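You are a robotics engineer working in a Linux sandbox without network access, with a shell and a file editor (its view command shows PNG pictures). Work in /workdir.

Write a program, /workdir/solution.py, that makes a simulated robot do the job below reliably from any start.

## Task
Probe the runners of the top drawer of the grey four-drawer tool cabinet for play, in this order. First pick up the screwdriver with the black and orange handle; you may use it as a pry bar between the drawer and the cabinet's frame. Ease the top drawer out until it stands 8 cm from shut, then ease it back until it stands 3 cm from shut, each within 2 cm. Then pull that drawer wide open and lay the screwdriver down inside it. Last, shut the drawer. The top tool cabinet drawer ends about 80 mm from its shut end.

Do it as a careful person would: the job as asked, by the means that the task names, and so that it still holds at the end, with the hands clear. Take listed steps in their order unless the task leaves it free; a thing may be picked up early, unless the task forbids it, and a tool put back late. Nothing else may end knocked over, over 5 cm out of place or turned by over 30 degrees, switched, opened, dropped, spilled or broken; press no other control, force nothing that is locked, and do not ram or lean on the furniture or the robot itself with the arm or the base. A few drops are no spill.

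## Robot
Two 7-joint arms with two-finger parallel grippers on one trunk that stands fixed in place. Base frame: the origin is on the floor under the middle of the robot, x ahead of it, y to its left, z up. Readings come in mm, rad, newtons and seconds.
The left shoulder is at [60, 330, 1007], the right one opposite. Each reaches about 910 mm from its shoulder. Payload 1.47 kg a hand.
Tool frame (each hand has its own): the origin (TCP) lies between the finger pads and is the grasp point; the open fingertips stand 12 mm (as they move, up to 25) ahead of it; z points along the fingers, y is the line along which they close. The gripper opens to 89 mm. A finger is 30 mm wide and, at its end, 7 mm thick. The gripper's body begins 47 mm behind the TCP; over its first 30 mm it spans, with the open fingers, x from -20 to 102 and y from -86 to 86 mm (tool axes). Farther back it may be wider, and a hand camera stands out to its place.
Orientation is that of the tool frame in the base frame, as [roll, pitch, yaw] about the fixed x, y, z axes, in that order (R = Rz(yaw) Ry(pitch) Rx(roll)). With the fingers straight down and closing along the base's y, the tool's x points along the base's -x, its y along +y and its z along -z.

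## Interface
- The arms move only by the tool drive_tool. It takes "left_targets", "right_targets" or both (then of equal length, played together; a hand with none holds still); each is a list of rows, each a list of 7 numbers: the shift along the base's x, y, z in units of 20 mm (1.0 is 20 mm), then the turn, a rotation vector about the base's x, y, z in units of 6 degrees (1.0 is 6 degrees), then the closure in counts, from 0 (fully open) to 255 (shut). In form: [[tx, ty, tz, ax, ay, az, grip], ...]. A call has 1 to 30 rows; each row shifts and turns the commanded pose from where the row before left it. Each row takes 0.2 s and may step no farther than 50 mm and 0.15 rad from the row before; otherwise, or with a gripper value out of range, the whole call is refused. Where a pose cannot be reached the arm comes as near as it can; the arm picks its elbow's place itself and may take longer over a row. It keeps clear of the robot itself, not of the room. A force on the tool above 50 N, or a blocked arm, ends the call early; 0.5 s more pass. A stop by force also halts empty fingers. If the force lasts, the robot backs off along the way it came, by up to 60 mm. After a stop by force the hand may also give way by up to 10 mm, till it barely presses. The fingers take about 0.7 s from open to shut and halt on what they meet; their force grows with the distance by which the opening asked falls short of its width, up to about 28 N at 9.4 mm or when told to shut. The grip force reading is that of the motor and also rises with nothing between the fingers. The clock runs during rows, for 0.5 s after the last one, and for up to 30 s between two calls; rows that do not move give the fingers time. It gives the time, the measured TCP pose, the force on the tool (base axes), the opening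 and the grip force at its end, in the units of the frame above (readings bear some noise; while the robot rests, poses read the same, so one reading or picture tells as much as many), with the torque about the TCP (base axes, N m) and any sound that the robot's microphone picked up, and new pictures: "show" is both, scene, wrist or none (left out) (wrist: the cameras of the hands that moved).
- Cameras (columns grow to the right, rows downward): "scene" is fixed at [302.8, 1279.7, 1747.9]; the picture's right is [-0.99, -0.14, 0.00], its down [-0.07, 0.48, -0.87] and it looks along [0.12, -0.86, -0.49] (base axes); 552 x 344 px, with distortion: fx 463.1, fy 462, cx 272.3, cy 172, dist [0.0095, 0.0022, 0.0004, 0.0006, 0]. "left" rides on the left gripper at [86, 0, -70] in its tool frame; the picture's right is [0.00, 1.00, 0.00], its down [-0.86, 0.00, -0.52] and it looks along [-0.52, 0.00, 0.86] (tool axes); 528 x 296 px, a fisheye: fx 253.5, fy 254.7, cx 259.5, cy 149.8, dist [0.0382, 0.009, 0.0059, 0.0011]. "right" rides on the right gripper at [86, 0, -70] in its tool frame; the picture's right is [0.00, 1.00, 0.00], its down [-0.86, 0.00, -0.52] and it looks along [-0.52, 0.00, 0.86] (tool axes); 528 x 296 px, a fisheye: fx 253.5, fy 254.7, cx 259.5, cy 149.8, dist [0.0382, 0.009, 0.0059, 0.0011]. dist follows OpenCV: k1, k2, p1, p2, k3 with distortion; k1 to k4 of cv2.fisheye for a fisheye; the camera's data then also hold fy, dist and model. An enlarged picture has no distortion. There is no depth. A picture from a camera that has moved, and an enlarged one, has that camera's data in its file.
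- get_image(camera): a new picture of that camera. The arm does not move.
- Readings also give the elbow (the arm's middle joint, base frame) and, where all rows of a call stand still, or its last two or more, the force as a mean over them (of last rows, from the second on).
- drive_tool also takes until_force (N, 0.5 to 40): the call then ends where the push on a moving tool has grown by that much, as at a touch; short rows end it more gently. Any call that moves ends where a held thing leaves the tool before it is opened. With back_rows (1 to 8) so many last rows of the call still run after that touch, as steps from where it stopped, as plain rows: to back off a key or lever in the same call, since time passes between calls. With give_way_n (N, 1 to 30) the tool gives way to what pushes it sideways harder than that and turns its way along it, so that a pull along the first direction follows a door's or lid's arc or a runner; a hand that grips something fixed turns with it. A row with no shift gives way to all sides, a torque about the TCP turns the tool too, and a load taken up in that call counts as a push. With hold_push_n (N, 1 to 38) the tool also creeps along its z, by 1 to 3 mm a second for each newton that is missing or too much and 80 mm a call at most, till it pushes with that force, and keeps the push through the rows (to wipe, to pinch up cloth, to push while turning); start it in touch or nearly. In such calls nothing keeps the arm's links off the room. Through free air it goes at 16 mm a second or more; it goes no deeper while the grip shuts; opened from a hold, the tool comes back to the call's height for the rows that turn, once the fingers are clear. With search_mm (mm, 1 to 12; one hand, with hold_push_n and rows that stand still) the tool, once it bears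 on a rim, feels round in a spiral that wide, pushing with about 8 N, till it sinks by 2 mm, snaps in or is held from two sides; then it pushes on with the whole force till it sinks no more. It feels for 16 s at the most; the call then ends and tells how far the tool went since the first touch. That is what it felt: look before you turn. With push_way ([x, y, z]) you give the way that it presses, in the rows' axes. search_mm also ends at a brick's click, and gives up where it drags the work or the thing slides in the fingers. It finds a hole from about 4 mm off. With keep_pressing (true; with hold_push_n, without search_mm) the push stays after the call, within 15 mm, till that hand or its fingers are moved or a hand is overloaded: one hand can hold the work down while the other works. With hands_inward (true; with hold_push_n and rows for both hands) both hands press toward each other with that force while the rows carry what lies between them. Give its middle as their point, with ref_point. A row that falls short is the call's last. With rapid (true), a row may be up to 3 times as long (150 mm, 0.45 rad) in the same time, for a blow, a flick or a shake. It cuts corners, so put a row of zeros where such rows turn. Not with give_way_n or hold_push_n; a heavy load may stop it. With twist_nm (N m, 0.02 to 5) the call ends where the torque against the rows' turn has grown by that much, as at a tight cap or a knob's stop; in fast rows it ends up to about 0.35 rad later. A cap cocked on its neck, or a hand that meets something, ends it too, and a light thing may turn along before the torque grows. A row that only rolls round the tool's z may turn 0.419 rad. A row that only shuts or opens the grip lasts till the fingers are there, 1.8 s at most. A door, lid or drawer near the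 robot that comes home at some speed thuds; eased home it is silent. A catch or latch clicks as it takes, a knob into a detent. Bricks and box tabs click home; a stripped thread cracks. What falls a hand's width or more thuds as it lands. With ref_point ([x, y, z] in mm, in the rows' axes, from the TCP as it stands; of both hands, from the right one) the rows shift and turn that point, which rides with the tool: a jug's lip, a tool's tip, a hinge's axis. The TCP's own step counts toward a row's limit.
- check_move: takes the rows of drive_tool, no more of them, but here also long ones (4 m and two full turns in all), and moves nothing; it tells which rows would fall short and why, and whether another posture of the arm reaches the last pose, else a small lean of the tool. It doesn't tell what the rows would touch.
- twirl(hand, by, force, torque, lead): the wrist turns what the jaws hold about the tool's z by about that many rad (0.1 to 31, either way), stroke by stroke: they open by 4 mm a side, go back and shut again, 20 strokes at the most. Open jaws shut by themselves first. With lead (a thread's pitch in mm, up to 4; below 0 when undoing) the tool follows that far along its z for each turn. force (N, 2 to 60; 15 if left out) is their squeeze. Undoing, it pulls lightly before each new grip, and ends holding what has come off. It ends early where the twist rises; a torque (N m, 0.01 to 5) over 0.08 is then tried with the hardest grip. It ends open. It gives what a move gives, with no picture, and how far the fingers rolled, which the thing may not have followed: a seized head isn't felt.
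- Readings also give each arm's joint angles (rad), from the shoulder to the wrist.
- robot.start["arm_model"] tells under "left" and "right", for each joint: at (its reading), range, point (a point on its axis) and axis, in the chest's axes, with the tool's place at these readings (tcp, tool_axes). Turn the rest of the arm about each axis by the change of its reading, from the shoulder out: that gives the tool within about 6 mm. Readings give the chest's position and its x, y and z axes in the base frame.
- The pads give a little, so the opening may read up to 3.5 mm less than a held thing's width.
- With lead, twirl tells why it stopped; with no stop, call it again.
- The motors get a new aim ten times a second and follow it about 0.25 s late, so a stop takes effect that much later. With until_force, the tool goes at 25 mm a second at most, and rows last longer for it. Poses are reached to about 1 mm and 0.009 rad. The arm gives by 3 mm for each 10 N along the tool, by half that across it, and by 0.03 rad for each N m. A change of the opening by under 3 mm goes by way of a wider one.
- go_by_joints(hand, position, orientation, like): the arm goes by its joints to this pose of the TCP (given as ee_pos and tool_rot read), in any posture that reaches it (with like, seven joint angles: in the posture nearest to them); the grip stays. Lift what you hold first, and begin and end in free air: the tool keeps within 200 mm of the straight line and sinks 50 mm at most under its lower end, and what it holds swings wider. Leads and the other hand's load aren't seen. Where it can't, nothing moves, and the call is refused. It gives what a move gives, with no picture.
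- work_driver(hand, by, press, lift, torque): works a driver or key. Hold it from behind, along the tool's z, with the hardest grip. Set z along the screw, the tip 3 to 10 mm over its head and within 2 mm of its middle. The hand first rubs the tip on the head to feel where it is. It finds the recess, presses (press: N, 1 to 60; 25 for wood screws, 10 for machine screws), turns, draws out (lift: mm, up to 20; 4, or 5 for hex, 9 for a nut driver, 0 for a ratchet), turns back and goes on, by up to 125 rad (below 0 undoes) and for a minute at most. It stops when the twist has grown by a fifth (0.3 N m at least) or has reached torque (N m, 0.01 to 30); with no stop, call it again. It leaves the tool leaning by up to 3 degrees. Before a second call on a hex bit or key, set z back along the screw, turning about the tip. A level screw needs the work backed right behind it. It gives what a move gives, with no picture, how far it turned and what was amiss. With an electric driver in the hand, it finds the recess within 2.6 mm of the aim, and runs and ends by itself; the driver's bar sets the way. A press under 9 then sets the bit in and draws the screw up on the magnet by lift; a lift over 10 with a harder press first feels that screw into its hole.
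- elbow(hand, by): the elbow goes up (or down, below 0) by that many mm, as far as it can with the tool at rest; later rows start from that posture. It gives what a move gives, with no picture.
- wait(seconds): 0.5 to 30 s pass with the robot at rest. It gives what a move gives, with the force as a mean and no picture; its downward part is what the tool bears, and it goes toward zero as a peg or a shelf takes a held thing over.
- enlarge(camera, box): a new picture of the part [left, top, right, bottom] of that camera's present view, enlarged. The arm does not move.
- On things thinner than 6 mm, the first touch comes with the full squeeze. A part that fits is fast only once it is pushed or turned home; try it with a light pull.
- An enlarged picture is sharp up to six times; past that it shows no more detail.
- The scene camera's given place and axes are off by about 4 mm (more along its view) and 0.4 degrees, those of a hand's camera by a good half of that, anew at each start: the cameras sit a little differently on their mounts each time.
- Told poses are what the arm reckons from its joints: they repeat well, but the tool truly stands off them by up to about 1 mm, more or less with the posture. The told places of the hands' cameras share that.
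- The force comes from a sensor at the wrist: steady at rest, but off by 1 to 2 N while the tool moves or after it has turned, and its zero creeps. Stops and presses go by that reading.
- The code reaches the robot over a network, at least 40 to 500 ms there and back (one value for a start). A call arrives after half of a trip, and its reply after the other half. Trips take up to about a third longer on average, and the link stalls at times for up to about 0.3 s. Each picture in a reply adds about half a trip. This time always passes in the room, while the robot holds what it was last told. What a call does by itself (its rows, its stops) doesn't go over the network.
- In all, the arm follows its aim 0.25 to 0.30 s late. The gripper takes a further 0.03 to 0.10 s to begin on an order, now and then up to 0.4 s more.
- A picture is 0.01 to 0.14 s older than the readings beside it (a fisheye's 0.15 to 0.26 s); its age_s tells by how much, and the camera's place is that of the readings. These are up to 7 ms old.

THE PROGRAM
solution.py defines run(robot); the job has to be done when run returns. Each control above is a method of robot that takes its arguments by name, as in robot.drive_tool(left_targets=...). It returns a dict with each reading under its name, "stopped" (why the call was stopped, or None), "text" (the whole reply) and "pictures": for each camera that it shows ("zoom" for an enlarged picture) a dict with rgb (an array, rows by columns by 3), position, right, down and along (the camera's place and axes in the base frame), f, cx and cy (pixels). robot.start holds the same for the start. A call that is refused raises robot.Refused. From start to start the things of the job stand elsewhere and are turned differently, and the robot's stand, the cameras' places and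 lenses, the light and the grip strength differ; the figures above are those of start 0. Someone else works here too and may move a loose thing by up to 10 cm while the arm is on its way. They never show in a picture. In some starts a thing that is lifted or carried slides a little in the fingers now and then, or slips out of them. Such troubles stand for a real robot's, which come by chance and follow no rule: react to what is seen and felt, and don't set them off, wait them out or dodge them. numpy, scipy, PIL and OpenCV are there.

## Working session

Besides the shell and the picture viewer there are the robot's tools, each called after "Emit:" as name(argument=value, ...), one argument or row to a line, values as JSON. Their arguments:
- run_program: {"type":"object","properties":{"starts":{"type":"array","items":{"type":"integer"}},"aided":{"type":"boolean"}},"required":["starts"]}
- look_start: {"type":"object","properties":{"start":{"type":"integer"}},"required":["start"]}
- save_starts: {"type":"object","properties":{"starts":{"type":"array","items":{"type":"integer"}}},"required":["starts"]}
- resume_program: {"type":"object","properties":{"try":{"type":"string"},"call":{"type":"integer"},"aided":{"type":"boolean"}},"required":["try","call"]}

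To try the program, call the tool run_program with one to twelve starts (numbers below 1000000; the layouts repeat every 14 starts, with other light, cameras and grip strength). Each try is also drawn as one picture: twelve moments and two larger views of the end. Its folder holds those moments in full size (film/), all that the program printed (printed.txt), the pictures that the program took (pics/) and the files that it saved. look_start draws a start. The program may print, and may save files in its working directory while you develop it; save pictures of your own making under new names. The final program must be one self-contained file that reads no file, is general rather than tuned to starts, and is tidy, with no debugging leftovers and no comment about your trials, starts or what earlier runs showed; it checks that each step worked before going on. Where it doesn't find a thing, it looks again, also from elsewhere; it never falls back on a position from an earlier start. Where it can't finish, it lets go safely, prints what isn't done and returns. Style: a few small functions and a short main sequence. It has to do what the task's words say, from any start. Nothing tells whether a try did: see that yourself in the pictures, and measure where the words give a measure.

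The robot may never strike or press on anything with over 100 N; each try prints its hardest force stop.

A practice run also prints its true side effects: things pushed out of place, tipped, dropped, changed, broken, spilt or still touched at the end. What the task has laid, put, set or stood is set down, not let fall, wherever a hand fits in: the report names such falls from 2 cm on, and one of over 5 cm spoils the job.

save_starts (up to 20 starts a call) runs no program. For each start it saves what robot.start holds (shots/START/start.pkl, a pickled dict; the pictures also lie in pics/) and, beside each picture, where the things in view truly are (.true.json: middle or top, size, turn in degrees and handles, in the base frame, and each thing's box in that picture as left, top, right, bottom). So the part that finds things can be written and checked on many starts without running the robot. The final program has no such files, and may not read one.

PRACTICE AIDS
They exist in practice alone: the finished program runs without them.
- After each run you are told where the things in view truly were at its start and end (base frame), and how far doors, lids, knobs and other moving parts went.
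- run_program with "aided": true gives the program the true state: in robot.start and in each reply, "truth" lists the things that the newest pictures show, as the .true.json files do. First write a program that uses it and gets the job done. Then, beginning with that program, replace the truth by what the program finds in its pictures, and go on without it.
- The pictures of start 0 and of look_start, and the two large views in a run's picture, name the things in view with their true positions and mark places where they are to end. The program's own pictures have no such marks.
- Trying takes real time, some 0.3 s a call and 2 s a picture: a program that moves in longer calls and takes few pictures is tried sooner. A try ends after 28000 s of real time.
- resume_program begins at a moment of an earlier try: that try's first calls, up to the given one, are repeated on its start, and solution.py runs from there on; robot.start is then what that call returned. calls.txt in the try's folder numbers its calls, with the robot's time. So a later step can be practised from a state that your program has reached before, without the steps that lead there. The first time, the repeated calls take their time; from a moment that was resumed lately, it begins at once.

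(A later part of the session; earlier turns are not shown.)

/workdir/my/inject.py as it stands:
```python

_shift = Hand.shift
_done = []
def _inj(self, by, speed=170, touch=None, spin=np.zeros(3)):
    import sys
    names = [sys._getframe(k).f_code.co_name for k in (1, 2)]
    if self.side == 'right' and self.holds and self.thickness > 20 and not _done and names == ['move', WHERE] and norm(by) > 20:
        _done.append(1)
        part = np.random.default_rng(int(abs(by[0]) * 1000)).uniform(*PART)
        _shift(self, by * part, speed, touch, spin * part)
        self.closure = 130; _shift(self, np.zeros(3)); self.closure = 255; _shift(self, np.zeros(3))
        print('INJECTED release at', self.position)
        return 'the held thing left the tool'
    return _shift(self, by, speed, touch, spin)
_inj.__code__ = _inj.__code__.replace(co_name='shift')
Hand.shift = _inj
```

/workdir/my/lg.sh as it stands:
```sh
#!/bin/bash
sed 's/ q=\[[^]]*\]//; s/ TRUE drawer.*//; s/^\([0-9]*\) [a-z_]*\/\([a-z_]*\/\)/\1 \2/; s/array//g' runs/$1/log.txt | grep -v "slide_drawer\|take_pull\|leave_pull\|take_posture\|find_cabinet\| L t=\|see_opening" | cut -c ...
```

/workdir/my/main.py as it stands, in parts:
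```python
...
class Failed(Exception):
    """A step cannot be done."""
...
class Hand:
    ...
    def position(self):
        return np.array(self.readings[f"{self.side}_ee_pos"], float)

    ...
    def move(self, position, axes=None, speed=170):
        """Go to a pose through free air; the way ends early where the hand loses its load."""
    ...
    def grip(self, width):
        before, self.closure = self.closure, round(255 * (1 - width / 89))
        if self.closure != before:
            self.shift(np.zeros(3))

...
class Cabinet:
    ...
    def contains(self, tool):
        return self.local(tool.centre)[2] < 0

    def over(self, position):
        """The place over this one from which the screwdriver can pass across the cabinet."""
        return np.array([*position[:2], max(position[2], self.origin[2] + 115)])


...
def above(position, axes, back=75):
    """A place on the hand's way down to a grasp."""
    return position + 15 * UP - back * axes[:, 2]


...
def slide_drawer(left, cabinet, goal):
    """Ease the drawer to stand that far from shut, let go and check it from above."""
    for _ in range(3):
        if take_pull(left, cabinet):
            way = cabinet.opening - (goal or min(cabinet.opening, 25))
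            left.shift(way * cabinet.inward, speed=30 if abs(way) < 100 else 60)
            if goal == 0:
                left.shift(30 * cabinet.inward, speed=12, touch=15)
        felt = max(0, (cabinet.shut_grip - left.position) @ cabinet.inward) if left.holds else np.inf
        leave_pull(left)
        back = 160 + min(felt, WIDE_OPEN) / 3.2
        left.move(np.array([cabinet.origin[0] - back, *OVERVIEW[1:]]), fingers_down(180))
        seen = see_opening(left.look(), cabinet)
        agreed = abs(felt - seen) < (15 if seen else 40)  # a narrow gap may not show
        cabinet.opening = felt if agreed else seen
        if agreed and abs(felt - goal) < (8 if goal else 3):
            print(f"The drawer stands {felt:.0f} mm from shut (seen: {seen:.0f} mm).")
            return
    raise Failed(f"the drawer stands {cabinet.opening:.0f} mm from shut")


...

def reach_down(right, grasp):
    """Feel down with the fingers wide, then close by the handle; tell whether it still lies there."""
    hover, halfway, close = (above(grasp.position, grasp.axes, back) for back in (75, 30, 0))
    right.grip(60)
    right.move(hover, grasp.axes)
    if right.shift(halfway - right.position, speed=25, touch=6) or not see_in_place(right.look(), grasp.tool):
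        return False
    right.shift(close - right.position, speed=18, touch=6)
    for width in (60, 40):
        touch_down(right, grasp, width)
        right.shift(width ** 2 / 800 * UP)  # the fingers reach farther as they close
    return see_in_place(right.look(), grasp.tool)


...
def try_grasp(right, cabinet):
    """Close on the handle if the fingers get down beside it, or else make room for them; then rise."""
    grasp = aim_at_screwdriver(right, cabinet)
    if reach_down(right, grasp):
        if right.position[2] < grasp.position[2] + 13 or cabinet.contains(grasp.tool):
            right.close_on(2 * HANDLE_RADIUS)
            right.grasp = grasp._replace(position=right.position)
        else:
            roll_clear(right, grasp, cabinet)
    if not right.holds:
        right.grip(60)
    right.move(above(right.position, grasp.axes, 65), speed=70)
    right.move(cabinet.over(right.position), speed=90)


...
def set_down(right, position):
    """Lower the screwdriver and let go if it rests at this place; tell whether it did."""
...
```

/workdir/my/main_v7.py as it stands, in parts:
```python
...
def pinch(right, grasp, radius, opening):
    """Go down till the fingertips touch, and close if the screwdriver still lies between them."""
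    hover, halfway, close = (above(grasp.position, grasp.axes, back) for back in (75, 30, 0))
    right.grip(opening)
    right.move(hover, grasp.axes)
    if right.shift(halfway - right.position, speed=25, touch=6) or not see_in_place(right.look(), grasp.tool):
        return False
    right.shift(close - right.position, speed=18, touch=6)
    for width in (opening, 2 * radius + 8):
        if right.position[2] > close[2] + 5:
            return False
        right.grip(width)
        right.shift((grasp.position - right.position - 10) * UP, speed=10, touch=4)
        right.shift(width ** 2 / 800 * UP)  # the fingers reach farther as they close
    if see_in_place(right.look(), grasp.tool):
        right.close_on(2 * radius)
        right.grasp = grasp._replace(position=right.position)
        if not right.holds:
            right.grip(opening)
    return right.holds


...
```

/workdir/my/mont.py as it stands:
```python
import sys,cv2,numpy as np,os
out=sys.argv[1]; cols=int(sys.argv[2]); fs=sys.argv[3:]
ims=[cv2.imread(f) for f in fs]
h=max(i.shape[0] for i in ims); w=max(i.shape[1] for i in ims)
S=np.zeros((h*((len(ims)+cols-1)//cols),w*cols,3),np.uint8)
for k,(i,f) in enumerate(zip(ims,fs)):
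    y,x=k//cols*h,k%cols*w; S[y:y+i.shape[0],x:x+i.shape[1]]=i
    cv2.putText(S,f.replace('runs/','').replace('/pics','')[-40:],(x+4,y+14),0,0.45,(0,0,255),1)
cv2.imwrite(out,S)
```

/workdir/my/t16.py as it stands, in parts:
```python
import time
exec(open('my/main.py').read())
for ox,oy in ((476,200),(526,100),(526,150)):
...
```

Emit:
run_program(
  starts=[175,176,177,178,179,180,181,183,184,185,186,187],
  aided=true,
)

```text
start 175: the program ran to its end; ended at 218 s after 111 calls; force stops 0; side effects: screwdriver was dropped, not set down; cross screwdriver was let fall 12 cm into its place; picture: runs/028_start175/film.png
truly, at the start (base frame, mm): cross screwdriver middle [586.0, -75.0, 985.0], turned 77.0 degrees; top tool cabinet drawer middle [628.0, 200.0, 840.0], slid to 0.0 (shut 0.0, open 375.0)
truly, at the end (base frame, mm): top tool cabinet drawer middle [628.0, 200.0, 840.0], slid to -0.0 (shut 0.0, open 375.0)
truly, parts that move: top tool cabinet drawer slides from 0 (shut) to 375 (open) mm: 0 at the start, 0 to 350.5 on the way, -0 at the end; second tool cabinet drawer slides from 0 (shut) to 375 (open) mm: 0 at the start, 0 to 0 on the way, 0 at the end
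The drawer stands 78 mm from shut (seen: 75 mm).
The drawer stands 32 mm from shut (seen: 28 mm).
The drawer stands 349 mm from shut (seen: 351 mm).
INJECTED release at [321.3  44.  939.2]
The screwdriver slipped out of the fingers.
The screwdriver lies in the drawer.
The drawer stands 0 mm from shut (seen: 0 mm).

start 176: the program ran to its end; ended at 284 s after 135 calls; force stops 0; side effects: screwdriver was dropped, not set down; cross screwdriver was let fall 15 cm into its place; picture: runs/028_start176/film.png
truly, at the start (base frame, mm): cross screwdriver middle [745.0, -170.0, 985.0], turned 6.0 degrees; top tool cabinet drawer middle [628.0, 150.0, 840.0], slid to 0.0 (shut 0.0, open 375.0)
truly, at the end (base frame, mm): top tool cabinet drawer middle [628.0, 150.0, 840.0], slid to -0.0 (shut 0.0, open 375.0)
truly, parts that move: top tool cabinet drawer slides from 0 (shut) to 375 (open) mm: 0 at the start, 0 to 350.8 on the way, -0 at the end; second tool cabinet drawer slides from 0 (shut) to 375 (open) mm: 0 at the start, 0 to 0 on the way, 0 at the end
The drawer stands 79 mm from shut (seen: 78 mm).
The drawer stands 31 mm from shut (seen: 29 mm).
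The drawer stands 352 mm from shut (seen: 352 mm).
INJECTED release at [327.   -7.2 970.3]
The screwdriver slipped out of the fingers.
The screwdriver slipped out of the fingers.
The screwdriver lies in the drawer.
The drawer stands 1 mm from shut (seen: 0 mm).

start 177: the program ran to its end; ended at 217 s after 111 calls; force stops 0; side effects: screwdriver was dropped, not set down; cross screwdriver was let fall 18 cm into its place; picture: runs/028_start177/film.png
truly, at the start (base frame, mm): cross screwdriver middle [688.0, -205.0, 985.0], turned 172.0 degrees; top tool cabinet drawer middle [628.0, 100.0, 840.0], slid to 0.0 (shut 0.0, open 375.0)
truly, at the end (base frame, mm): top tool cabinet drawer middle [628.0, 100.0, 840.0], slid to -0.0 (shut 0.0, open 375.0)
truly, parts that move: top tool cabinet drawer slides from 0 (shut) to 375 (open) mm: 0 at the start, 0 to 351.8 on the way, -0 at the end; second tool cabinet drawer slides from 0 (shut) to 375 (open) mm: 0 at the start, 0 to 0 on the way, 0 at the end
The drawer stands 79 mm from shut (seen: 78 mm).
The drawer stands 31 mm from shut (seen: 30 mm).
The drawer stands 352 mm from shut (seen: 353 mm).
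INJECTED release at [ 369.5  270.3 1018.1]
The screwdriver slipped out of the fingers.
The screwdriver lies in the drawer.
The drawer stands 0 mm from shut (seen: 0 mm).

start 178: the program ran to its end; ended at 236 s after 111 calls; force stops 0; side effects: screwdriver was dropped, not set down; cross screwdriver was let fall 12 cm into its place; picture: runs/028_start178/film.png
truly, at the start (base frame, mm): cross screwdriver middle [793.0, -223.0, 985.0], turned 4.0 degrees; top tool cabinet drawer middle [628.0, 100.0, 840.0], slid to 0.0 (shut 0.0, open 375.0)
truly, at the end (base frame, mm): top tool cabinet drawer middle [628.0, 100.0, 840.0], slid to -0.0 (shut 0.0, open 375.0)
truly, parts that move: top tool cabinet drawer slides from 0 (shut) to 375 (open) mm: 0 at the start, 0 to 352.3 on the way, -0 at the end; second tool cabinet drawer slides from 0 (shut) to 375 (open) mm: 0 at the start, 0 to 0 on the way, 0 at the end
The drawer stands 79 mm from shut (seen: 77 mm).
The drawer stands 32 mm from shut (seen: 30 mm).
The drawer stands 352 mm from shut (seen: 352 mm).
INJECTED release at [328.7 268.2 938.3]
The screwdriver slipped out of the fingers.
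The screwdriver lies in the drawer.
The drawer stands 0 mm from shut (seen: 0 mm).

start 179: the program ran to its end; ended at 257 s after 111 calls; force stops 0; side effects: screwdriver was dropped, not set down; cross screwdriver was let fall 11 cm into its place; picture: runs/028_start179/film.png
truly, at the start (base frame, mm): cross screwdriver middle [654.0, -172.0, 985.0], turned -15.0 degrees; top tool cabinet drawer middle [678.0, 100.0, 840.0], slid to 0.0 (shut 0.0, open 375.0)
truly, at the end (base frame, mm): top tool cabinet drawer middle [678.0, 100.0, 840.0], slid to -0.0 (shut 0.0, open 375.0)
truly, parts that move: top tool cabinet drawer slides from 0 (shut) to 375 (open) mm: 0 at the start, 0 to 360.7 on the way, -0 at the end; second tool cabinet drawer slides from 0 (shut) to 375 (open) mm: 0 at the start, 0 to 0 on the way, 0 at the end; third tool cabinet drawer slides from 0 (shut) to 375 (open) mm: 0 at the start, 0 to 0 on the way, 0 at the end
The drawer stands 78 mm from shut (seen: 77 mm).
The drawer stands 31 mm from shut (seen: 30 mm).
The drawer stands 361 mm from shut (seen: 362 mm).
INJECTED release at [367.8 -50.9 942.3]
The screwdriver slipped out of the fingers.
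The screwdriver lies in the drawer.
The drawer stands 0 mm from shut (seen: 0 mm).

start 180: the program ran to its end; ended at 224 s after 111 calls; force stops 0; side effects: screwdriver was dropped, not set down; cross screwdriver was let fall 13 cm into its place; picture: runs/028_start180/film.png
truly, at the start (base frame, mm): cross screwdriver middle [695.0, -242.0, 985.0], turned -113.0 degrees; top tool cabinet drawer middle [678.0, 100.0, 840.0], slid to 0.0 (shut 0.0, open 375.0)
truly, at the end (base frame, mm): top tool cabinet drawer middle [678.0, 100.0, 840.0], slid to -0.0 (shut 0.0, open 375.0)
truly, parts that move: top tool cabinet drawer slides from 0 (shut) to 375 (open) mm: 0 at the start, 0 to 358.2 on the way, -0 at the end; second tool cabinet drawer slides from 0 (shut) to 375 (open) mm: 0 at the start, 0 to 0 on the way, 0 at the end
The drawer stands 80 mm from shut (seen: 78 mm).
The drawer stands 32 mm from shut (seen: 31 mm).
The drawer stands 358 mm from shut (seen: 360 mm).
INJECTED release at [388.2 254.  965.4]
The screwdriver slipped out of the fingers.
The screwdriver lies in the drawer.
The drawer stands 0 mm from shut (seen: 0 mm).

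start 181: the program ran to its end; ended at 266 s after 111 calls; force stops 0; side effects: none; picture: runs/028_start181/film.png
truly, at the start (base frame, mm): cross screwdriver middle [756.0, -140.0, 985.0], turned 178.0 degrees; top tool cabinet drawer middle [628.0, 150.0, 840.0], slid to 0.0 (shut 0.0, open 375.0)
truly, at the end (base frame, mm): top tool cabinet drawer middle [628.0, 150.0, 840.0], slid to 0.0 (shut 0.0, open 375.0)
truly, parts that move: top tool cabinet drawer slides from 0 (shut) to 375 (open) mm: 0 at the start, 0 to 353 on the way, 0 at the end; second tool cabinet drawer slides from 0 (shut) to 375 (open) mm: 0 at the start, 0 to 0 on the way, 0 at the end; third tool cabinet drawer slides from 0 (shut) to 375 (open) mm: 0 at the start, 0 to 0 on the way, 0 at the end
The drawer stands 80 mm from shut (seen: 76 mm).
The drawer stands 32 mm from shut (seen: 28 mm).
The drawer stands 353 mm from shut (seen: 353 mm).
INJECTED release at [367.  329.9 945. ]
The screwdriver slipped out of the fingers.
The screwdriver lies in the drawer.
The drawer stands 1 mm from shut (seen: 0 mm).

start 183: the program ran to its end; ended at 256 s after 119 calls; force stops 0; side effects: screwdriver was dropped, not set down; cross screwdriver was let fall 14 cm into its place; picture: runs/028_start183/film.png
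truly, at the start (base frame, mm): cross screwdriver middle [753.0, -155.0, 985.0], turned -34.0 degrees; top tool cabinet drawer middle [628.0, 100.0, 840.0], slid to 0.0 (shut 0.0, open 375.0)
truly, at the end (base frame, mm): top tool cabinet drawer middle [628.0, 100.0, 840.0], slid to -0.0 (shut 0.0, open 375.0)
truly, parts that move: top tool cabinet drawer slides from 0 (shut) to 375 (open) mm: 0 at the start, 0 to 352.3 on the way, -0 at the end; second tool cabinet drawer slides from 0 (shut) to 375 (open) mm: 0 at the start, 0 to 0 on the way, 0 at the end
The drawer stands 77 mm from shut (seen: 78 mm).
The drawer stands 32 mm from shut (seen: 33 mm).
The drawer stands 352 mm from shut (seen: 351 mm).
INJECTED release at [347.5 264.7 962.8]
The screwdriver slipped out of the fingers.
The screwdriver lies in the drawer.
The drawer stands 0 mm from shut (seen: 0 mm).

start 184: the program ran to its end; ended at 214 s after 112 calls; force stops 0; side effects: screwdriver was dropped, not set down; cross screwdriver was let fall 18 cm into its place; picture: runs/028_start184/film.png
truly, at the start (base frame, mm): cross screwdriver middle [788.0, -91.0, 985.0], turned -4.0 degrees; top tool cabinet drawer middle [628.0, 150.0, 840.0], slid to 0.0 (shut 0.0, open 375.0)
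truly, at the end (base frame, mm): top tool cabinet drawer middle [628.0, 150.0, 840.0], slid to -0.0 (shut 0.0, open 375.0)
truly, parts that move: top tool cabinet drawer slides from 0 (shut) to 375 (open) mm: 0 at the start, 0 to 349.1 on the way, -0 at the end; second tool cabinet drawer slides from 0 (shut) to 375 (open) mm: 0 at the start, 0 to 0 on the way, 0 at the end
The drawer stands 78 mm from shut (seen: 77 mm).
The drawer stands 32 mm from shut (seen: 29 mm).
The drawer stands 351 mm from shut (seen: 349 mm).
INJECTED release at [ 315.7   -5.  1004.1]
The screwdriver slipped out of the fingers.
The screwdriver lies in the drawer.
The drawer stands 2 mm from shut (seen: 0 mm).

start 185: the program ran to its end; ended at 205 s after 112 calls; force stops 0; side effects: screwdriver was dropped, not set down; cross screwdriver was let fall 10 cm into its place; picture: runs/028_start185/film.png
truly, at the start (base frame, mm): cross screwdriver middle [558.0, 54.0, 985.0], turned 81.0 degrees; top tool cabinet drawer middle [628.0, 200.0, 840.0], slid to 0.0 (shut 0.0, open 375.0)
truly, at the end (base frame, mm): top tool cabinet drawer middle [628.0, 200.0, 840.0], slid to 0.0 (shut 0.0, open 375.0)
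truly, parts that move: top tool cabinet drawer slides from 0 (shut) to 375 (open) mm: 0 at the start, 0 to 351.3 on the way, 0 at the end; second tool cabinet drawer slides from 0 (shut) to 375 (open) mm: 0 at the start, 0 to 0 on the way, 0 at the end
The drawer stands 78 mm from shut (seen: 78 mm).
The drawer stands 31 mm from shut (seen: 28 mm).
The drawer stands 351 mm from shut (seen: 356 mm).
INJECTED release at [318.5  46.1 915.1]
The screwdriver slipped out of the fingers.
The screwdriver lies in the drawer.
The drawer stands 0 mm from shut (seen: 0 mm).

start 186: the program ran to its end; ended at 273 s after 149 calls; force stops 0; side effects: screwdriver was dropped, not set down; cross screwdriver was let fall 13 cm into its place; picture: runs/028_start186/film.png
truly, at the start (base frame, mm): cross screwdriver middle [628.0, -90.0, 985.0], turned 160.0 degrees; top tool cabinet drawer middle [678.0, 150.0, 840.0], slid to 0.0 (shut 0.0, open 375.0)
truly, at the end (base frame, mm): top tool cabinet drawer middle [678.0, 150.0, 840.0], slid to -0.0 (shut 0.0, open 375.0)
truly, parts that move: top tool cabinet drawer slides from 0 (shut) to 375 (open) mm: 0 at the start, 0 to 357.9 on the way, -0 at the end; second tool cabinet drawer slides from 0 (shut) to 375 (open) mm: 0 at the start, 0 to 0 on the way, 0 at the end
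The drawer stands 79 mm from shut (seen: 75 mm).
The drawer stands 33 mm from shut (seen: 32 mm).
The drawer stands 359 mm from shut (seen: 359 mm).
INJECTED release at [369.2   2.5 961.3]
The screwdriver slipped out of the fingers.
The screwdriver lies in the drawer, but it fell there and was not laid down.
The drawer stands 0 mm from shut (seen: 0 mm).

start 187: the program ran to its end; ended at 220 s after 112 calls; force stops 0; side effects: screwdriver was dropped, not set down; cross screwdriver was let fall 12 cm into its place; picture: runs/028_start187/film.png
truly, at the start (base frame, mm): cross screwdriver middle [753.0, -88.0, 985.0], turned -13.0 degrees; top tool cabinet drawer middle [628.0, 200.0, 840.0], slid to 0.0 (shut 0.0, open 375.0)
truly, at the end (base frame, mm): top tool cabinet drawer middle [628.0, 200.0, 840.0], slid to -0.0 (shut 0.0, open 375.0)
truly, parts that move: top tool cabinet drawer slides from 0 (shut) to 375 (open) mm: 0 at the start, 0 to 351.8 on the way, -0 at the end; second tool cabinet drawer slides from 0 (shut) to 375 (open) mm: 0 at the start, 0 to 0 on the way, 0 at the end
The drawer stands 79 mm from shut (seen: 78 mm).
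The drawer stands 32 mm from shut (seen: 29 mm).
The drawer stands 352 mm from shut (seen: 353 mm).
INJECTED release at [316.3  51.1 945.9]
The screwdriver slipped out of the fingers.
The screwdriver lies in the drawer.
The drawer stands 0 mm from shut (seen: 0 mm).
```

```bash
cd /workdir && python - <<'E'
import glob,re,numpy as np
for f in sorted(glob.glob('/workdir/runs/028*/log.txt')):
    L=open(f).read(); T=L[L.index('plan_laying'):]
    P=[(eval(a),float(b),t) for a,b,t in re.findall(r'TRUE tool (\[.*?\]) yaw (\S+) tilt (\S+)',T)]
    mid=lambda p:np.array(p[0][:2])+56*np.array([np.cos(np.radians(p[1])),np.sin(np.radians(p[1]))])
    print(f.split('/')[-2],P[0],P[-1],'moved',round(np.linalg.norm(mid(P[0])-mid(P[-1]))),round(np.linalg.norm(np.subtract(P[0][0],P[-1][0]))))
E
my/lg.sh 028_start186 | sed -n '/plan_laying/,$p' | grep -v "/grip\|see_screwdriver None" | cut -c1-160 | head -32
```

```text
028_start175 ([326.0, 47.0, 798.0], 0.0, '0') ([682.0, 44.0, 798.0], -1.0, '0') moved 356 356
028_start176 ([321.0, -1.0, 798.0], -1.0, '22') ([681.0, 1.0, 798.0], 1.0, '22') moved 360 360
028_start177 ([382.0, 284.0, 798.0], -155.0, '0') ([719.0, 286.0, 798.0], -149.0, '0') moved 340 337
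028_start178 ([302.0, 324.0, 798.0], 12.0, '173') ([656.0, 283.0, 798.0], 13.0, '173') moved 356 356
028_start179 ([379.0, 12.0, 798.0], -19.0, '173') ([733.0, -50.0, 798.0], 0.0, '173') moved 360 359
028_start180 ([400.0, 270.0, 798.0], -91.0, '0') ([747.0, 260.0, 798.0], -88.0, '0') moved 350 347
028_start181 ([391.0, 304.0, 800.0], -162.0, '79') ([687.0, 301.0, 800.0], -86.0, '79') moved 356 296
028_start183 ([354.0, 259.0, 798.0], 44.0, '22') ([672.0, 268.0, 798.0], 15.0, '22') moved 332 318
028_start184 ([310.0, 1.0, 798.0], 1.0, '0') ([669.0, -6.0, 798.0], -1.0, '0') moved 359 359
028_start185 ([318.0, 43.0, 798.0], 1.0, '22') ([676.0, 44.0, 798.0], -2.0, '22') moved 358 358
028_start186 ([401.0, -12.0, 800.0], -138.0, '79') ([759.0, -12.0, 800.0], -138.0, '79') moved 358 358
028_start187 ([313.0, 52.0, 798.0], -1.0, '22') ([676.0, 57.0, 798.0], -3.0, '22') moved 363 363
   = plan_laying (([369.6,   2.7, 810.4]), ([ 50.,   0., -10.]))
68 lay_in_drawer/move R t=128.4 p=[369.8, 2.2, 1053.1] F=[-0.2, -0.3, -1.2] w=68.3/33.5
69 set_down/move R t=130.3 p=[369.3, 2.6, 961.3] F=[-0.1, -0.3, -0.6] w=68.3/33.5
70 set_down/move R t=131.3 p=[369.2, 2.5, 961.4] F=[0.1, -0.1, 0.1] w=68.3/43.5
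71 set_down/move R t=132.6 p=[369.2, 2.5, 961.3] F=[0.3, -0.2, 0.2] w=68.3/0.0
   = set_down False
72 find_screwdriver/move R t=134.2 p=[369.1, 2.0, 1052.4] F=[0.1, -0.2, -0.3] w=68.3/0.0
74 look_for_screwdriver/look R TRUE tool [401.0, -12.0, 800.0] yaw -138.0 tilt 79 cz 796.0
   = see_screwdriver (([396.5, -17.9, 794. ]), -142.4)
   = plan_grasp (([396.5, -17.9, 804. ]), ([37.6,  0. ,  0. ]))
75 aim_at_screwdriver/move R t=138.7 p=[397.1, -18.2, 1052.6] F=[0.4, -0.2, -0.1] w=68.3/88.3
76 aim_at_screwdriver/move R t=141.0 p=[395.9, -17.4, 894.6] F=[0.1, -0.1, -0.2] w=68.3/88.3
77 look_for_screwdriver/look R TRUE tool [401.0, -12.0, 800.0] yaw -138.0 tilt 79 cz 796.0
   = see_screwdriver (([392.6, -19.8, 794. ]), -141.9)
79 reach_down/move R t=144.2 p=[393.1, -19.8, 893.8] F=[0.5, 0.1, -0.4] w=68.3/60.5
80 try_grasp/reach_down R t=146.7 p=[392.6, -19.5, 854.7] F=[-0.1, -0.1, 0.2] w=68.3/60.5 STOP touch
81 try_grasp/move R t=148.5 p=[392.7, -19.2, 935.7] F=[-0.5, 0.2, 0.3] w=68.3/60.5
82 try_grasp/move R t=150.6 p=[392.1, -20.4, 1052.2] F=[0.3, -0.5, 0.2] w=68.3/60.5
84 look_for_screwdriver/look R TRUE tool [401.0, -12.0, 800.0] yaw -138.0 tilt 79 cz 796.0
   = see_screwdriver (([394.5, -18.3, 794. ]), -142.1)
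   = plan_grasp (([394.5, -18.3, 804. ]), ([37.9,  0. ,  0. ]))
85 aim_at_screwdriver/move R t=154.1 p=[394.3, -18.3, 1053.5] F=[0.1, -0.1, 0.0] w=68.3/88.3
86 aim_at_screwdriver/move R t=156.4 p=[394.3, -17.7, 894.3] F=[0.0, 0.1, 0.7] w=68.3/88.3
87 look_for_screwdriver/look R TRUE tool [401.0, -12.0, 800.0] yaw -138.0 tilt 79 cz 796.0
   = see_screwdriver (([393.3, -19.7, 794. ]), -142.1)
89 try_grasp/reach_down R t=161.2 p=[393.3, -19.1, 854.5] F=[-0.5, -0.2, 0.0] w=68.3/60.5 STOP touch
90 try_grasp/move R t=163.1 p=[393.8, -19.0, 934.9] F=[-0.2, -0.2, -0.3] w=68.3/60.5
91 try_grasp/move R t=165.1 p=[393.9, -20.0, 1053.5] F=[-0.4, -0.7, -0.3] w=68.3/60.5
93 look_for_screwdriver/look R TRUE tool [401.0, -12.0, 800.0] yaw -138.0 tilt 79 cz 796.0
   = see_screwdriver (([395., -18., 794.]), -141.9)
   = plan_grasp (([395., -18., 804.]), ([38.1,  0. ,  0. ]))
94 aim_at_screwdriver/move R t=170.0 p=[394.2, -17.8, 893.8] F=[-0.2, -0.3, -0.1] w=68.3/88.3
```

```bash
cd /workdir && F=($(ls runs/028_start186/pics/*right.png)); echo ${#F[@]}; python my/mont.py my/m.png 2 ${F[6]} ${F[7]} ${F[8]} ${F[-1]}
```

```text
21
```

View /workdir/my/m.png

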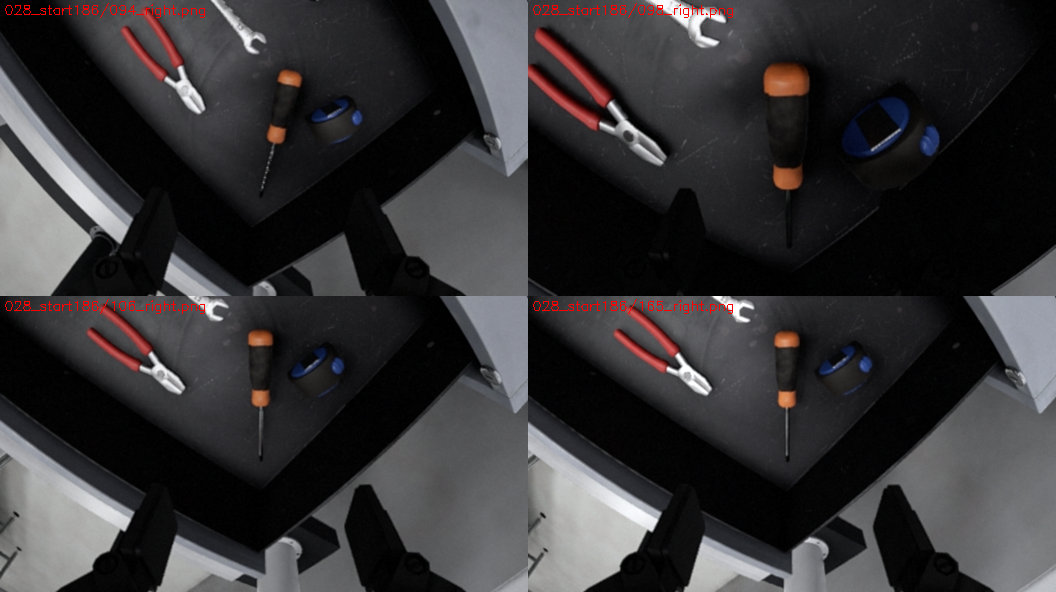

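```bash
cd /workdir && python - <<'E'
s=open('my/main.py').read()
s=s.replace('''def reach_down(right, grasp):
    """Feel down with the fingers wide, then close by the handle; tell whether it still lies there."""''','''def reach_down(right, grasp, opening):
    """Feel down with that opening, then with a narrow one; tell whether the handle still lies there."""''')
s=s.replace('''    right.grip(60)
    right.move(hover, grasp.axes)''','''    right.grip(opening)
    right.move(hover, grasp.axes)''')
s=s.replace("for width in (60, 40):","for width in (opening, 40):")
s=s.replace('''    if reach_down(right, grasp):
        if right.position[2] < grasp.position[2] + 13 or cabinet.contains(grasp.tool):''','''    in_drawer = cabinet.contains(grasp.tool)
    opening = 45 if in_drawer else 60
    if reach_down(right, grasp, opening):
        if in_drawer or right.position[2] < grasp.position[2] + 13:''')
s=s.replace('''    if not right.holds:
        right.grip(60)
''','''    if not right.holds:
        right.grip(opening)
''')
open('my/main.py','w').write(s)
E
cat > my/inject5.py <<'E'

_pick = pick_up
def pick_up(right, cabinet):
    _pick(right, cabinet)
    for _ in range(3):
        _pick(right, cabinet)
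        right.move(cabinet.over(right.grasp.position), speed=90)
        if set_down(right, right.grasp.position):
            break
    right.move(above(right.position, right.axes, 65))
    raise Failed('test over')
E
cat my/main.py my/inject5.py my/debug.py > solution.py
```

```text
(no output)
```

Emit:
run_program(
  starts=[157,169,174,149,171],
  aided=true,
)

```text
start 157: the program ran to its end; ended at 62 s after 34 calls; force stops 0; side effects: none; picture: runs/029_start157/film.png
truly, at the start (base frame, mm): cross screwdriver middle [558.0, 54.0, 985.0], turned 81.0 degrees; top tool cabinet drawer middle [628.0, 200.0, 840.0], slid to 0.0 (shut 0.0, open 375.0)
truly, at the end (base frame, mm): cross screwdriver middle [559.0, 55.0, 985.0], turned 79.0 degrees; top tool cabinet drawer middle [628.0, 200.0, 840.0], slid to 0.0 (shut 0.0, open 375.0); flat carton blank middle [730.0, 208.0, 997.0], turned -91.0 degrees; flat carton blank middle [730.0, 204.0, 985.0], turned -90.0 degrees; flat carton blank middle [730.0, 200.0, 973.0], turned -89.0 degrees; flat carton blank middle [733.0, 206.0, 991.0], turned -88.0 degrees; flat carton blank middle [733.0, 202.0, 979.0], turned -92.0 degrees
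truly, parts that move: top tool cabinet drawer slides from 0 (shut) to 375 (open) mm: 0 at the start, 0 to 0 on the way, 0 at the end; second tool cabinet drawer slides from 0 (shut) to 375 (open) mm: 0 at the start, 0 to 0 on the way, 0 at the end
Stopped: test over. Not done: pick up the screwdriver; ease the drawer out to 8 cm; ease it back to 3 cm; pull it wide open; lay the screwdriver in it; shut it.

start 169: the program ran to its end; ended at 50 s after 33 calls; force stops 0; side effects: none; picture: runs/029_start169/film.png
truly, at the start (base frame, mm): cross screwdriver middle [753.0, -155.0, 985.0], turned -34.0 degrees; top tool cabinet drawer middle [628.0, 100.0, 840.0], slid to 0.0 (shut 0.0, open 375.0)
truly, at the end (base frame, mm): cross screwdriver middle [753.0, -156.0, 985.0], turned -32.0 degrees; top tool cabinet drawer middle [628.0, 100.0, 840.0], slid to 0.0 (shut 0.0, open 375.0); flat carton blank middle [730.0, 108.0, 997.0], turned -91.0 degrees; flat carton blank middle [730.0, 104.0, 985.0], turned -90.0 degrees; flat carton blank middle [733.0, 106.0, 991.0], turned -88.0 degrees; flat carton blank middle [733.0, 102.0, 979.0], turned -92.0 degrees; flat carton blank middle [730.0, 100.0, 973.0], turned -89.0 degrees
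truly, parts that move: top tool cabinet drawer slides from 0 (shut) to 375 (open) mm: 0 at the start, 0 to 0 on the way, 0 at the end; second tool cabinet drawer slides from 0 (shut) to 375 (open) mm: 0 at the start, 0 to 0 on the way, 0 at the end
Stopped: test over. Not done: pick up the screwdriver; ease the drawer out to 8 cm; ease it back to 3 cm; pull it wide open; lay the screwdriver in it; shut it.

start 174: the program ran to its end; ended at 57 s after 33 calls; force stops 0; side effects: none; picture: runs/029_start174/film.png
truly, at the start (base frame, mm): cross screwdriver middle [603.0, -171.0, 985.0], turned 71.0 degrees; top tool cabinet drawer middle [628.0, 100.0, 840.0], slid to 0.0 (shut 0.0, open 375.0); flat carton blank middle [730.0, 108.0, 997.0], turned -91.0 degrees; flat carton blank middle [730.0, 104.0, 985.0], turned -90.0 degrees; flat carton blank middle [733.0, 106.0, 991.0], turned -88.0 degrees; flat carton blank middle [730.0, 100.0, 973.0], turned -89.0 degrees; flat carton blank middle [733.0, 102.0, 979.0], turned -92.0 degrees
truly, at the end (base frame, mm): cross screwdriver middle [603.0, -171.0, 985.0], turned 71.0 degrees; top tool cabinet drawer middle [628.0, 100.0, 840.0], slid to 0.0 (shut 0.0, open 375.0); flat carton blank middle [730.0, 100.0, 973.0], turned -89.0 degrees; flat carton blank middle [730.0, 104.0, 985.0], turned -90.0 degrees; flat carton blank middle [730.0, 108.0, 997.0], turned -91.0 degrees; flat carton blank middle [733.0, 102.0, 979.0], turned -92.0 degrees; flat carton blank middle [733.0, 106.0, 991.0], turned -88.0 degrees
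truly, parts that move: top tool cabinet drawer slides from 0 (shut) to 375 (open) mm: 0 at the start, 0 to 0 on the way, 0 at the end
Stopped: test over. Not done: pick up the screwdriver; ease the drawer out to 8 cm; ease it back to 3 cm; pull it wide open; lay the screwdriver in it; shut it.

start 149: the program ran to its end; ended at 52 s after 34 calls; force stops 0; side effects: none; picture: runs/029_start149/film.png
truly, at the start (base frame, mm): cross screwdriver middle [688.0, -205.0, 985.0], turned 172.0 degrees; top tool cabinet drawer middle [628.0, 100.0, 840.0], slid to 0.0 (shut 0.0, open 375.0)
truly, at the end (base frame, mm): cross screwdriver middle [688.0, -205.0, 985.0], turned 173.0 degrees; top tool cabinet drawer middle [628.0, 100.0, 840.0], slid to 0.0 (shut 0.0, open 375.0); flat carton blank middle [730.0, 100.0, 973.0], turned -89.0 degrees; flat carton blank middle [733.0, 102.0, 979.0], turned -92.0 degrees; flat carton blank middle [730.0, 104.0, 985.0], turned -90.0 degrees; flat carton blank middle [733.0, 106.0, 991.0], turned -88.0 degrees; flat carton blank middle [730.0, 108.0, 997.0], turned -91.0 degrees
truly, parts that move: top tool cabinet drawer slides from 0 (shut) to 375 (open) mm: 0 at the start, 0 to 0 on the way, 0 at the end
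Stopped: test over. Not done: pick up the screwdriver; ease the drawer out to 8 cm; ease it back to 3 cm; pull it wide open; lay the screwdriver in it; shut it.

start 171: the program ran to its end; ended at 84 s after 52 calls; force stops 0; side effects: none; picture: runs/029_start171/film.png
truly, at the start (base frame, mm): cross screwdriver middle [558.0, 54.0, 985.0], turned 81.0 degrees; top tool cabinet drawer middle [628.0, 200.0, 840.0], slid to 0.0 (shut 0.0, open 375.0)
truly, at the end (base frame, mm): cross screwdriver middle [531.0, 50.0, 986.0], turned 79.0 degrees; top tool cabinet drawer middle [628.0, 200.0, 840.0], slid to 0.0 (shut 0.0, open 375.0); flat carton blank middle [730.0, 208.0, 997.0], turned -91.0 degrees; flat carton blank middle [730.0, 204.0, 985.0], turned -90.0 degrees; flat carton blank middle [730.0, 200.0, 973.0], turned -89.0 degrees; flat carton blank middle [733.0, 206.0, 991.0], turned -88.0 degrees; flat carton blank middle [733.0, 202.0, 979.0], turned -92.0 degrees
truly, parts that move: top tool cabinet drawer slides from 0 (shut) to 375 (open) mm: 0 at the start, 0 to 0 on the way, 0 at the end; second tool cabinet drawer slides from 0 (shut) to 375 (open) mm: 0 at the start, 0 to 0 on the way, 0 at the end
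The screwdriver slipped out of the fingers.
Stopped: test over. Not done: pick up the screwdriver; ease the drawer out to 8 cm; ease it back to 3 cm; pull it wide open; lay the screwdriver in it; shut it.
```

```bash
cd /workdir && my/lg.sh 029_start171 | grep "left the tool\|close_on\|set_down/grip" | cut -c1-150; cp my/main.py my/main_v9.py; awk 'length>120' my/main.py | wc -l; wc -l my/main.py; python -m pyflakes my/main.py 2>&1 | head; sed -n '/^# -* the screwdriver/,$p' my/main.py
```

```text
29 close_on/grip R t=44.9 p=[545.5, -5.0, 996.5] F=[0.5, -0.3, 0.5] w=88.8/34.0
45 close_on/grip R t=69.0 p=[518.8, -11.3, 996.4] F=[0.4, -0.4, 0.4] w=88.8/34.0
51 set_down/grip R t=82.1 p=[519.1, -11.4, 997.1] F=[0.1, -0.1, -0.1] w=88.8/50.5
0
587 my/main.py
python3.13: No module named pyflakes
# ---------------------------------------------------------------- the screwdriver

def look_for_screwdriver(right, cabinet):
    """The screwdriver, if it shows from here on the cabinet's top or in the open drawer."""
    picture = right.look()
    for level, front, back in ((TOP, 0, DEPTH), (FLOOR, INNER_FRONT - cabinet.opening, DEPTH - cabinet.opening)):
        tool = (level == TOP or cabinet.opening > 150) and see_screwdriver(picture, cabinet.origin[2] + level)
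        if tool:
            x, y, _ = cabinet.local(tool.centre)
            if front < x < back and abs(y) < INNER_HALF_WIDTH + 80:
                return tool
    return None


def go_to_lookout(right, cabinet, x, y):
    axes = fingers_down(15, 31)
    right.move(cabinet.over(right.position), speed=110)
    right.move(within_reach(cabinet.at(x, y, 280), axes), axes)


def find_screwdriver(right, cabinet):
    """Rise and look; if it doesn't show, look from several places over the top and the drawer."""
    lookouts = [(170, -230), (270, -280), (100, -130), (60, -330)]
    if cabinet.opening > 150:
        lookouts[1:1] = [(-cabinet.opening / 2, y) for y in (-130, 0)]
    right.move(cabinet.over(right.position), speed=110)
    right.grip(89)
    while not (tool := look_for_screwdriver(right, cabinet)):
        if not lookouts:
            raise Failed("the screwdriver was not found")
        go_to_lookout(right, cabinet, *lookouts.pop(0))
    return tool


def aim_at_screwdriver(right, cabinet):
    """Hover over it till a close look shows it where the hand is aimed, and give that grasp."""
    tool = None
    for _ in range(7):
        tool = tool or find_screwdriver(right, cabinet)
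        if grasp := plan_grasp(tool, cabinet):
            hover = above(grasp.position, grasp.axes)
            right.move(cabinet.over(hover), grasp.axes)
            right.move(hover, grasp.axes, speed=110)
        else:
            go_to_lookout(right, cabinet, *cabinet.local(tool.centre)[:2])
        before, tool = tool, look_for_screwdriver(right, cabinet)
        if grasp and tool and norm(tool.centre - before.centre) < 10 and norm(tool.blade - before.blade) < 0.07:
            return Grasp(grasp.position + tool.centre - before.centre, grasp.axes, tool)
    raise Failed("the hand cannot get at the screwdriver")


def touch_down(right, grasp, width):
    right.grip(width)
    right.shift((grasp.position - right.position - 10) * UP, speed=10, touch=4)


def reach_down(right, grasp, opening):
    """Feel down with that opening, then with a narrow one; tell whether the handle still lies there."""
    hover, halfway, close = (above(grasp.position, grasp.axes, back) for back in (75, 30, 0))
    right.grip(opening)
    right.move(hover, grasp.axes)
    if right.shift(halfway - right.position, speed=25, touch=6) or not see_in_place(right.look(), grasp.tool):
        return False
    right.shift(close - right.position, speed=18, touch=6)
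    for width in (opening, 40):
        touch_down(right, grasp, width)
        right.shift(width ** 2 / 800 * UP)  # the fingers reach farther as they close
    return see_in_place(right.look(), grasp.tool)


def roll_clear(right, grasp, cabinet):
    """With the fingertips on the handle's back, roll it away from what lies amid the top."""
    side = np.cross(UP, grasp.tool.blade)
    outward = np.sign(side @ (grasp.tool.centre - cabinet.at(DEPTH / 2, 0, 0)))
    touch_down(right, grasp, 22)
    right.shift(35 * outward * side, speed=20, touch=15)


def try_grasp(right, cabinet):
    """Close on the handle if the fingers get down beside it, or else make room for them; then rise."""
    grasp = aim_at_screwdriver(right, cabinet)
    in_drawer = cabinet.contains(grasp.tool)
    opening = 45 if in_drawer else 60
    if reach_down(right, grasp, opening):
        if in_drawer or right.position[2] < grasp.position[2] + 13:
            right.close_on(2 * HANDLE_RADIUS)
            right.grasp = grasp._replace(position=right.position)
        else:
            roll_clear(right, grasp, cabinet)
    if not right.holds:
        right.grip(opening)
    right.move(above(right.position, grasp.axes, 65), speed=70)
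    right.move(cabinet.over(right.position), speed=90)


def pick_up(right, cabinet):
    """Take the screwdriver, unless it is in the hand, and keep it away from the top's edges."""
    tries = 0
    while not right.holds:
        if right.closure == 255:
            print("The screwdriver slipped out of the fingers.")
        if (tries := tries + 1) > 7:
            raise Failed("the screwdriver could not be taken")
        try_grasp(right, cabinet)
        x, y, z = cabinet.local(right.position)
        if right.holds and x > 0:
            right.move(within_reach(cabinet.at(np.clip(x, 140, 220), max(y, -230), z), right.axes), speed=90)


def set_down(right, position):
    """Lower the screwdriver and let go if it rests at this place; tell whether it did."""
    if right.holds:
        right.move(position + 45 * UP, speed=90)
    for force, slack in ((5, 12), (12, 30)):
        if right.holds and right.shift((position - right.position - 16) * UP, speed=12, touch=force):
            if right.holds and right.position[2] < position[2] + slack:
                right.grip(right.thickness + 19)
                return True
    return False


def lay_in_drawer(right, left, cabinet):
    """Lay the screwdriver on a free part of the drawer's floor and see that it lies there."""
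    cabinet.free_floor, laid = see_free_floor(left.look(), cabinet), False
    left.move(LEFT_ASIDE, fingers_down(230))
    for _ in range(4):
        with suppress(Failed):
            pick_up(right, cabinet)
        if not right.holds:
            break
        position, axes = plan_laying(right.grasp, cabinet)
        right.move(cabinet.over(right.position), speed=110)
        right.move(cabinet.over(position), axes, speed=120)
        if laid := set_down(right, position):
            break
    if right.holds or not cabinet.contains(find_screwdriver(right, cabinet)):
        raise Failed("the screwdriver does not lie in the drawer")
    print("The screwdriver lies in the drawer" + ("." if laid else ", but it fell there and was not laid down."))
    right.move(RIGHT_REST, fingers_down(20))


def let_go(left, right):
    """Leave the pull, and set the screwdriver down on what is under it."""
    with suppress(Failed, left.robot.Refused):
        if left.holds:
            leave_pull(left)
    with suppress(Failed, right.robot.Refused):
        if right.holds and right.shift(-300 * UP, speed=25, touch=5):
            right.grip(right.thickness + 18)
            right.shift(100 * UP)


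# ---------------------------------------------------------------- the job

STEPS = ("pick up the screwdriver", "ease the drawer out to 8 cm", "ease it back to 3 cm",
         "pull it wide open", "lay the screwdriver in it", "shut it")


def job(left, right):
    """Do the steps in their order, yielding when one is done."""
    right.take_posture(RIGHT_REST, fingers_down(0), RIGHT_POSTURE)
    left.take_posture(LEFT_REST, fingers_down(180), LEFT_POSTURE)
    cabinet = find_cabinet(left)
    yield pick_up(right, cabinet)
    yield slide_drawer(left, cabinet, 80)
    yield slide_drawer(left, cabinet, 30)
    yield slide_drawer(left, cabinet, min(WIDE_OPEN, cabinet.shut_grip[0] - NEAREST_GRIP_X))
    yield lay_in_drawer(right, left, cabinet)
    yield slide_drawer(left, cabinet, 0)


def run(robot):
    readings, to_do = dict(robot.start), list(STEPS)
    left, right = Hand(robot, "left", readings), Hand(robot, "right", readings)
    try:
        for _ in job(left, right):
            to_do.pop(0)
    except (Failed, robot.Refused) as reason:
        let_go(left, right)
        print(f"Stopped: {reason}. Not done: {'; '.join(to_do)}.")
```

```bash
cd /workdir && sed -i 's/(8 if goal else 3)/(8 if goal else 4)/' my/main.py && (cat my/main.py; echo "WHERE, PART = 'lay_in_drawer', (0.15, 1.0)"; cat my/inject.py my/debug.py) > solution.py
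```

```text
(no output)
```

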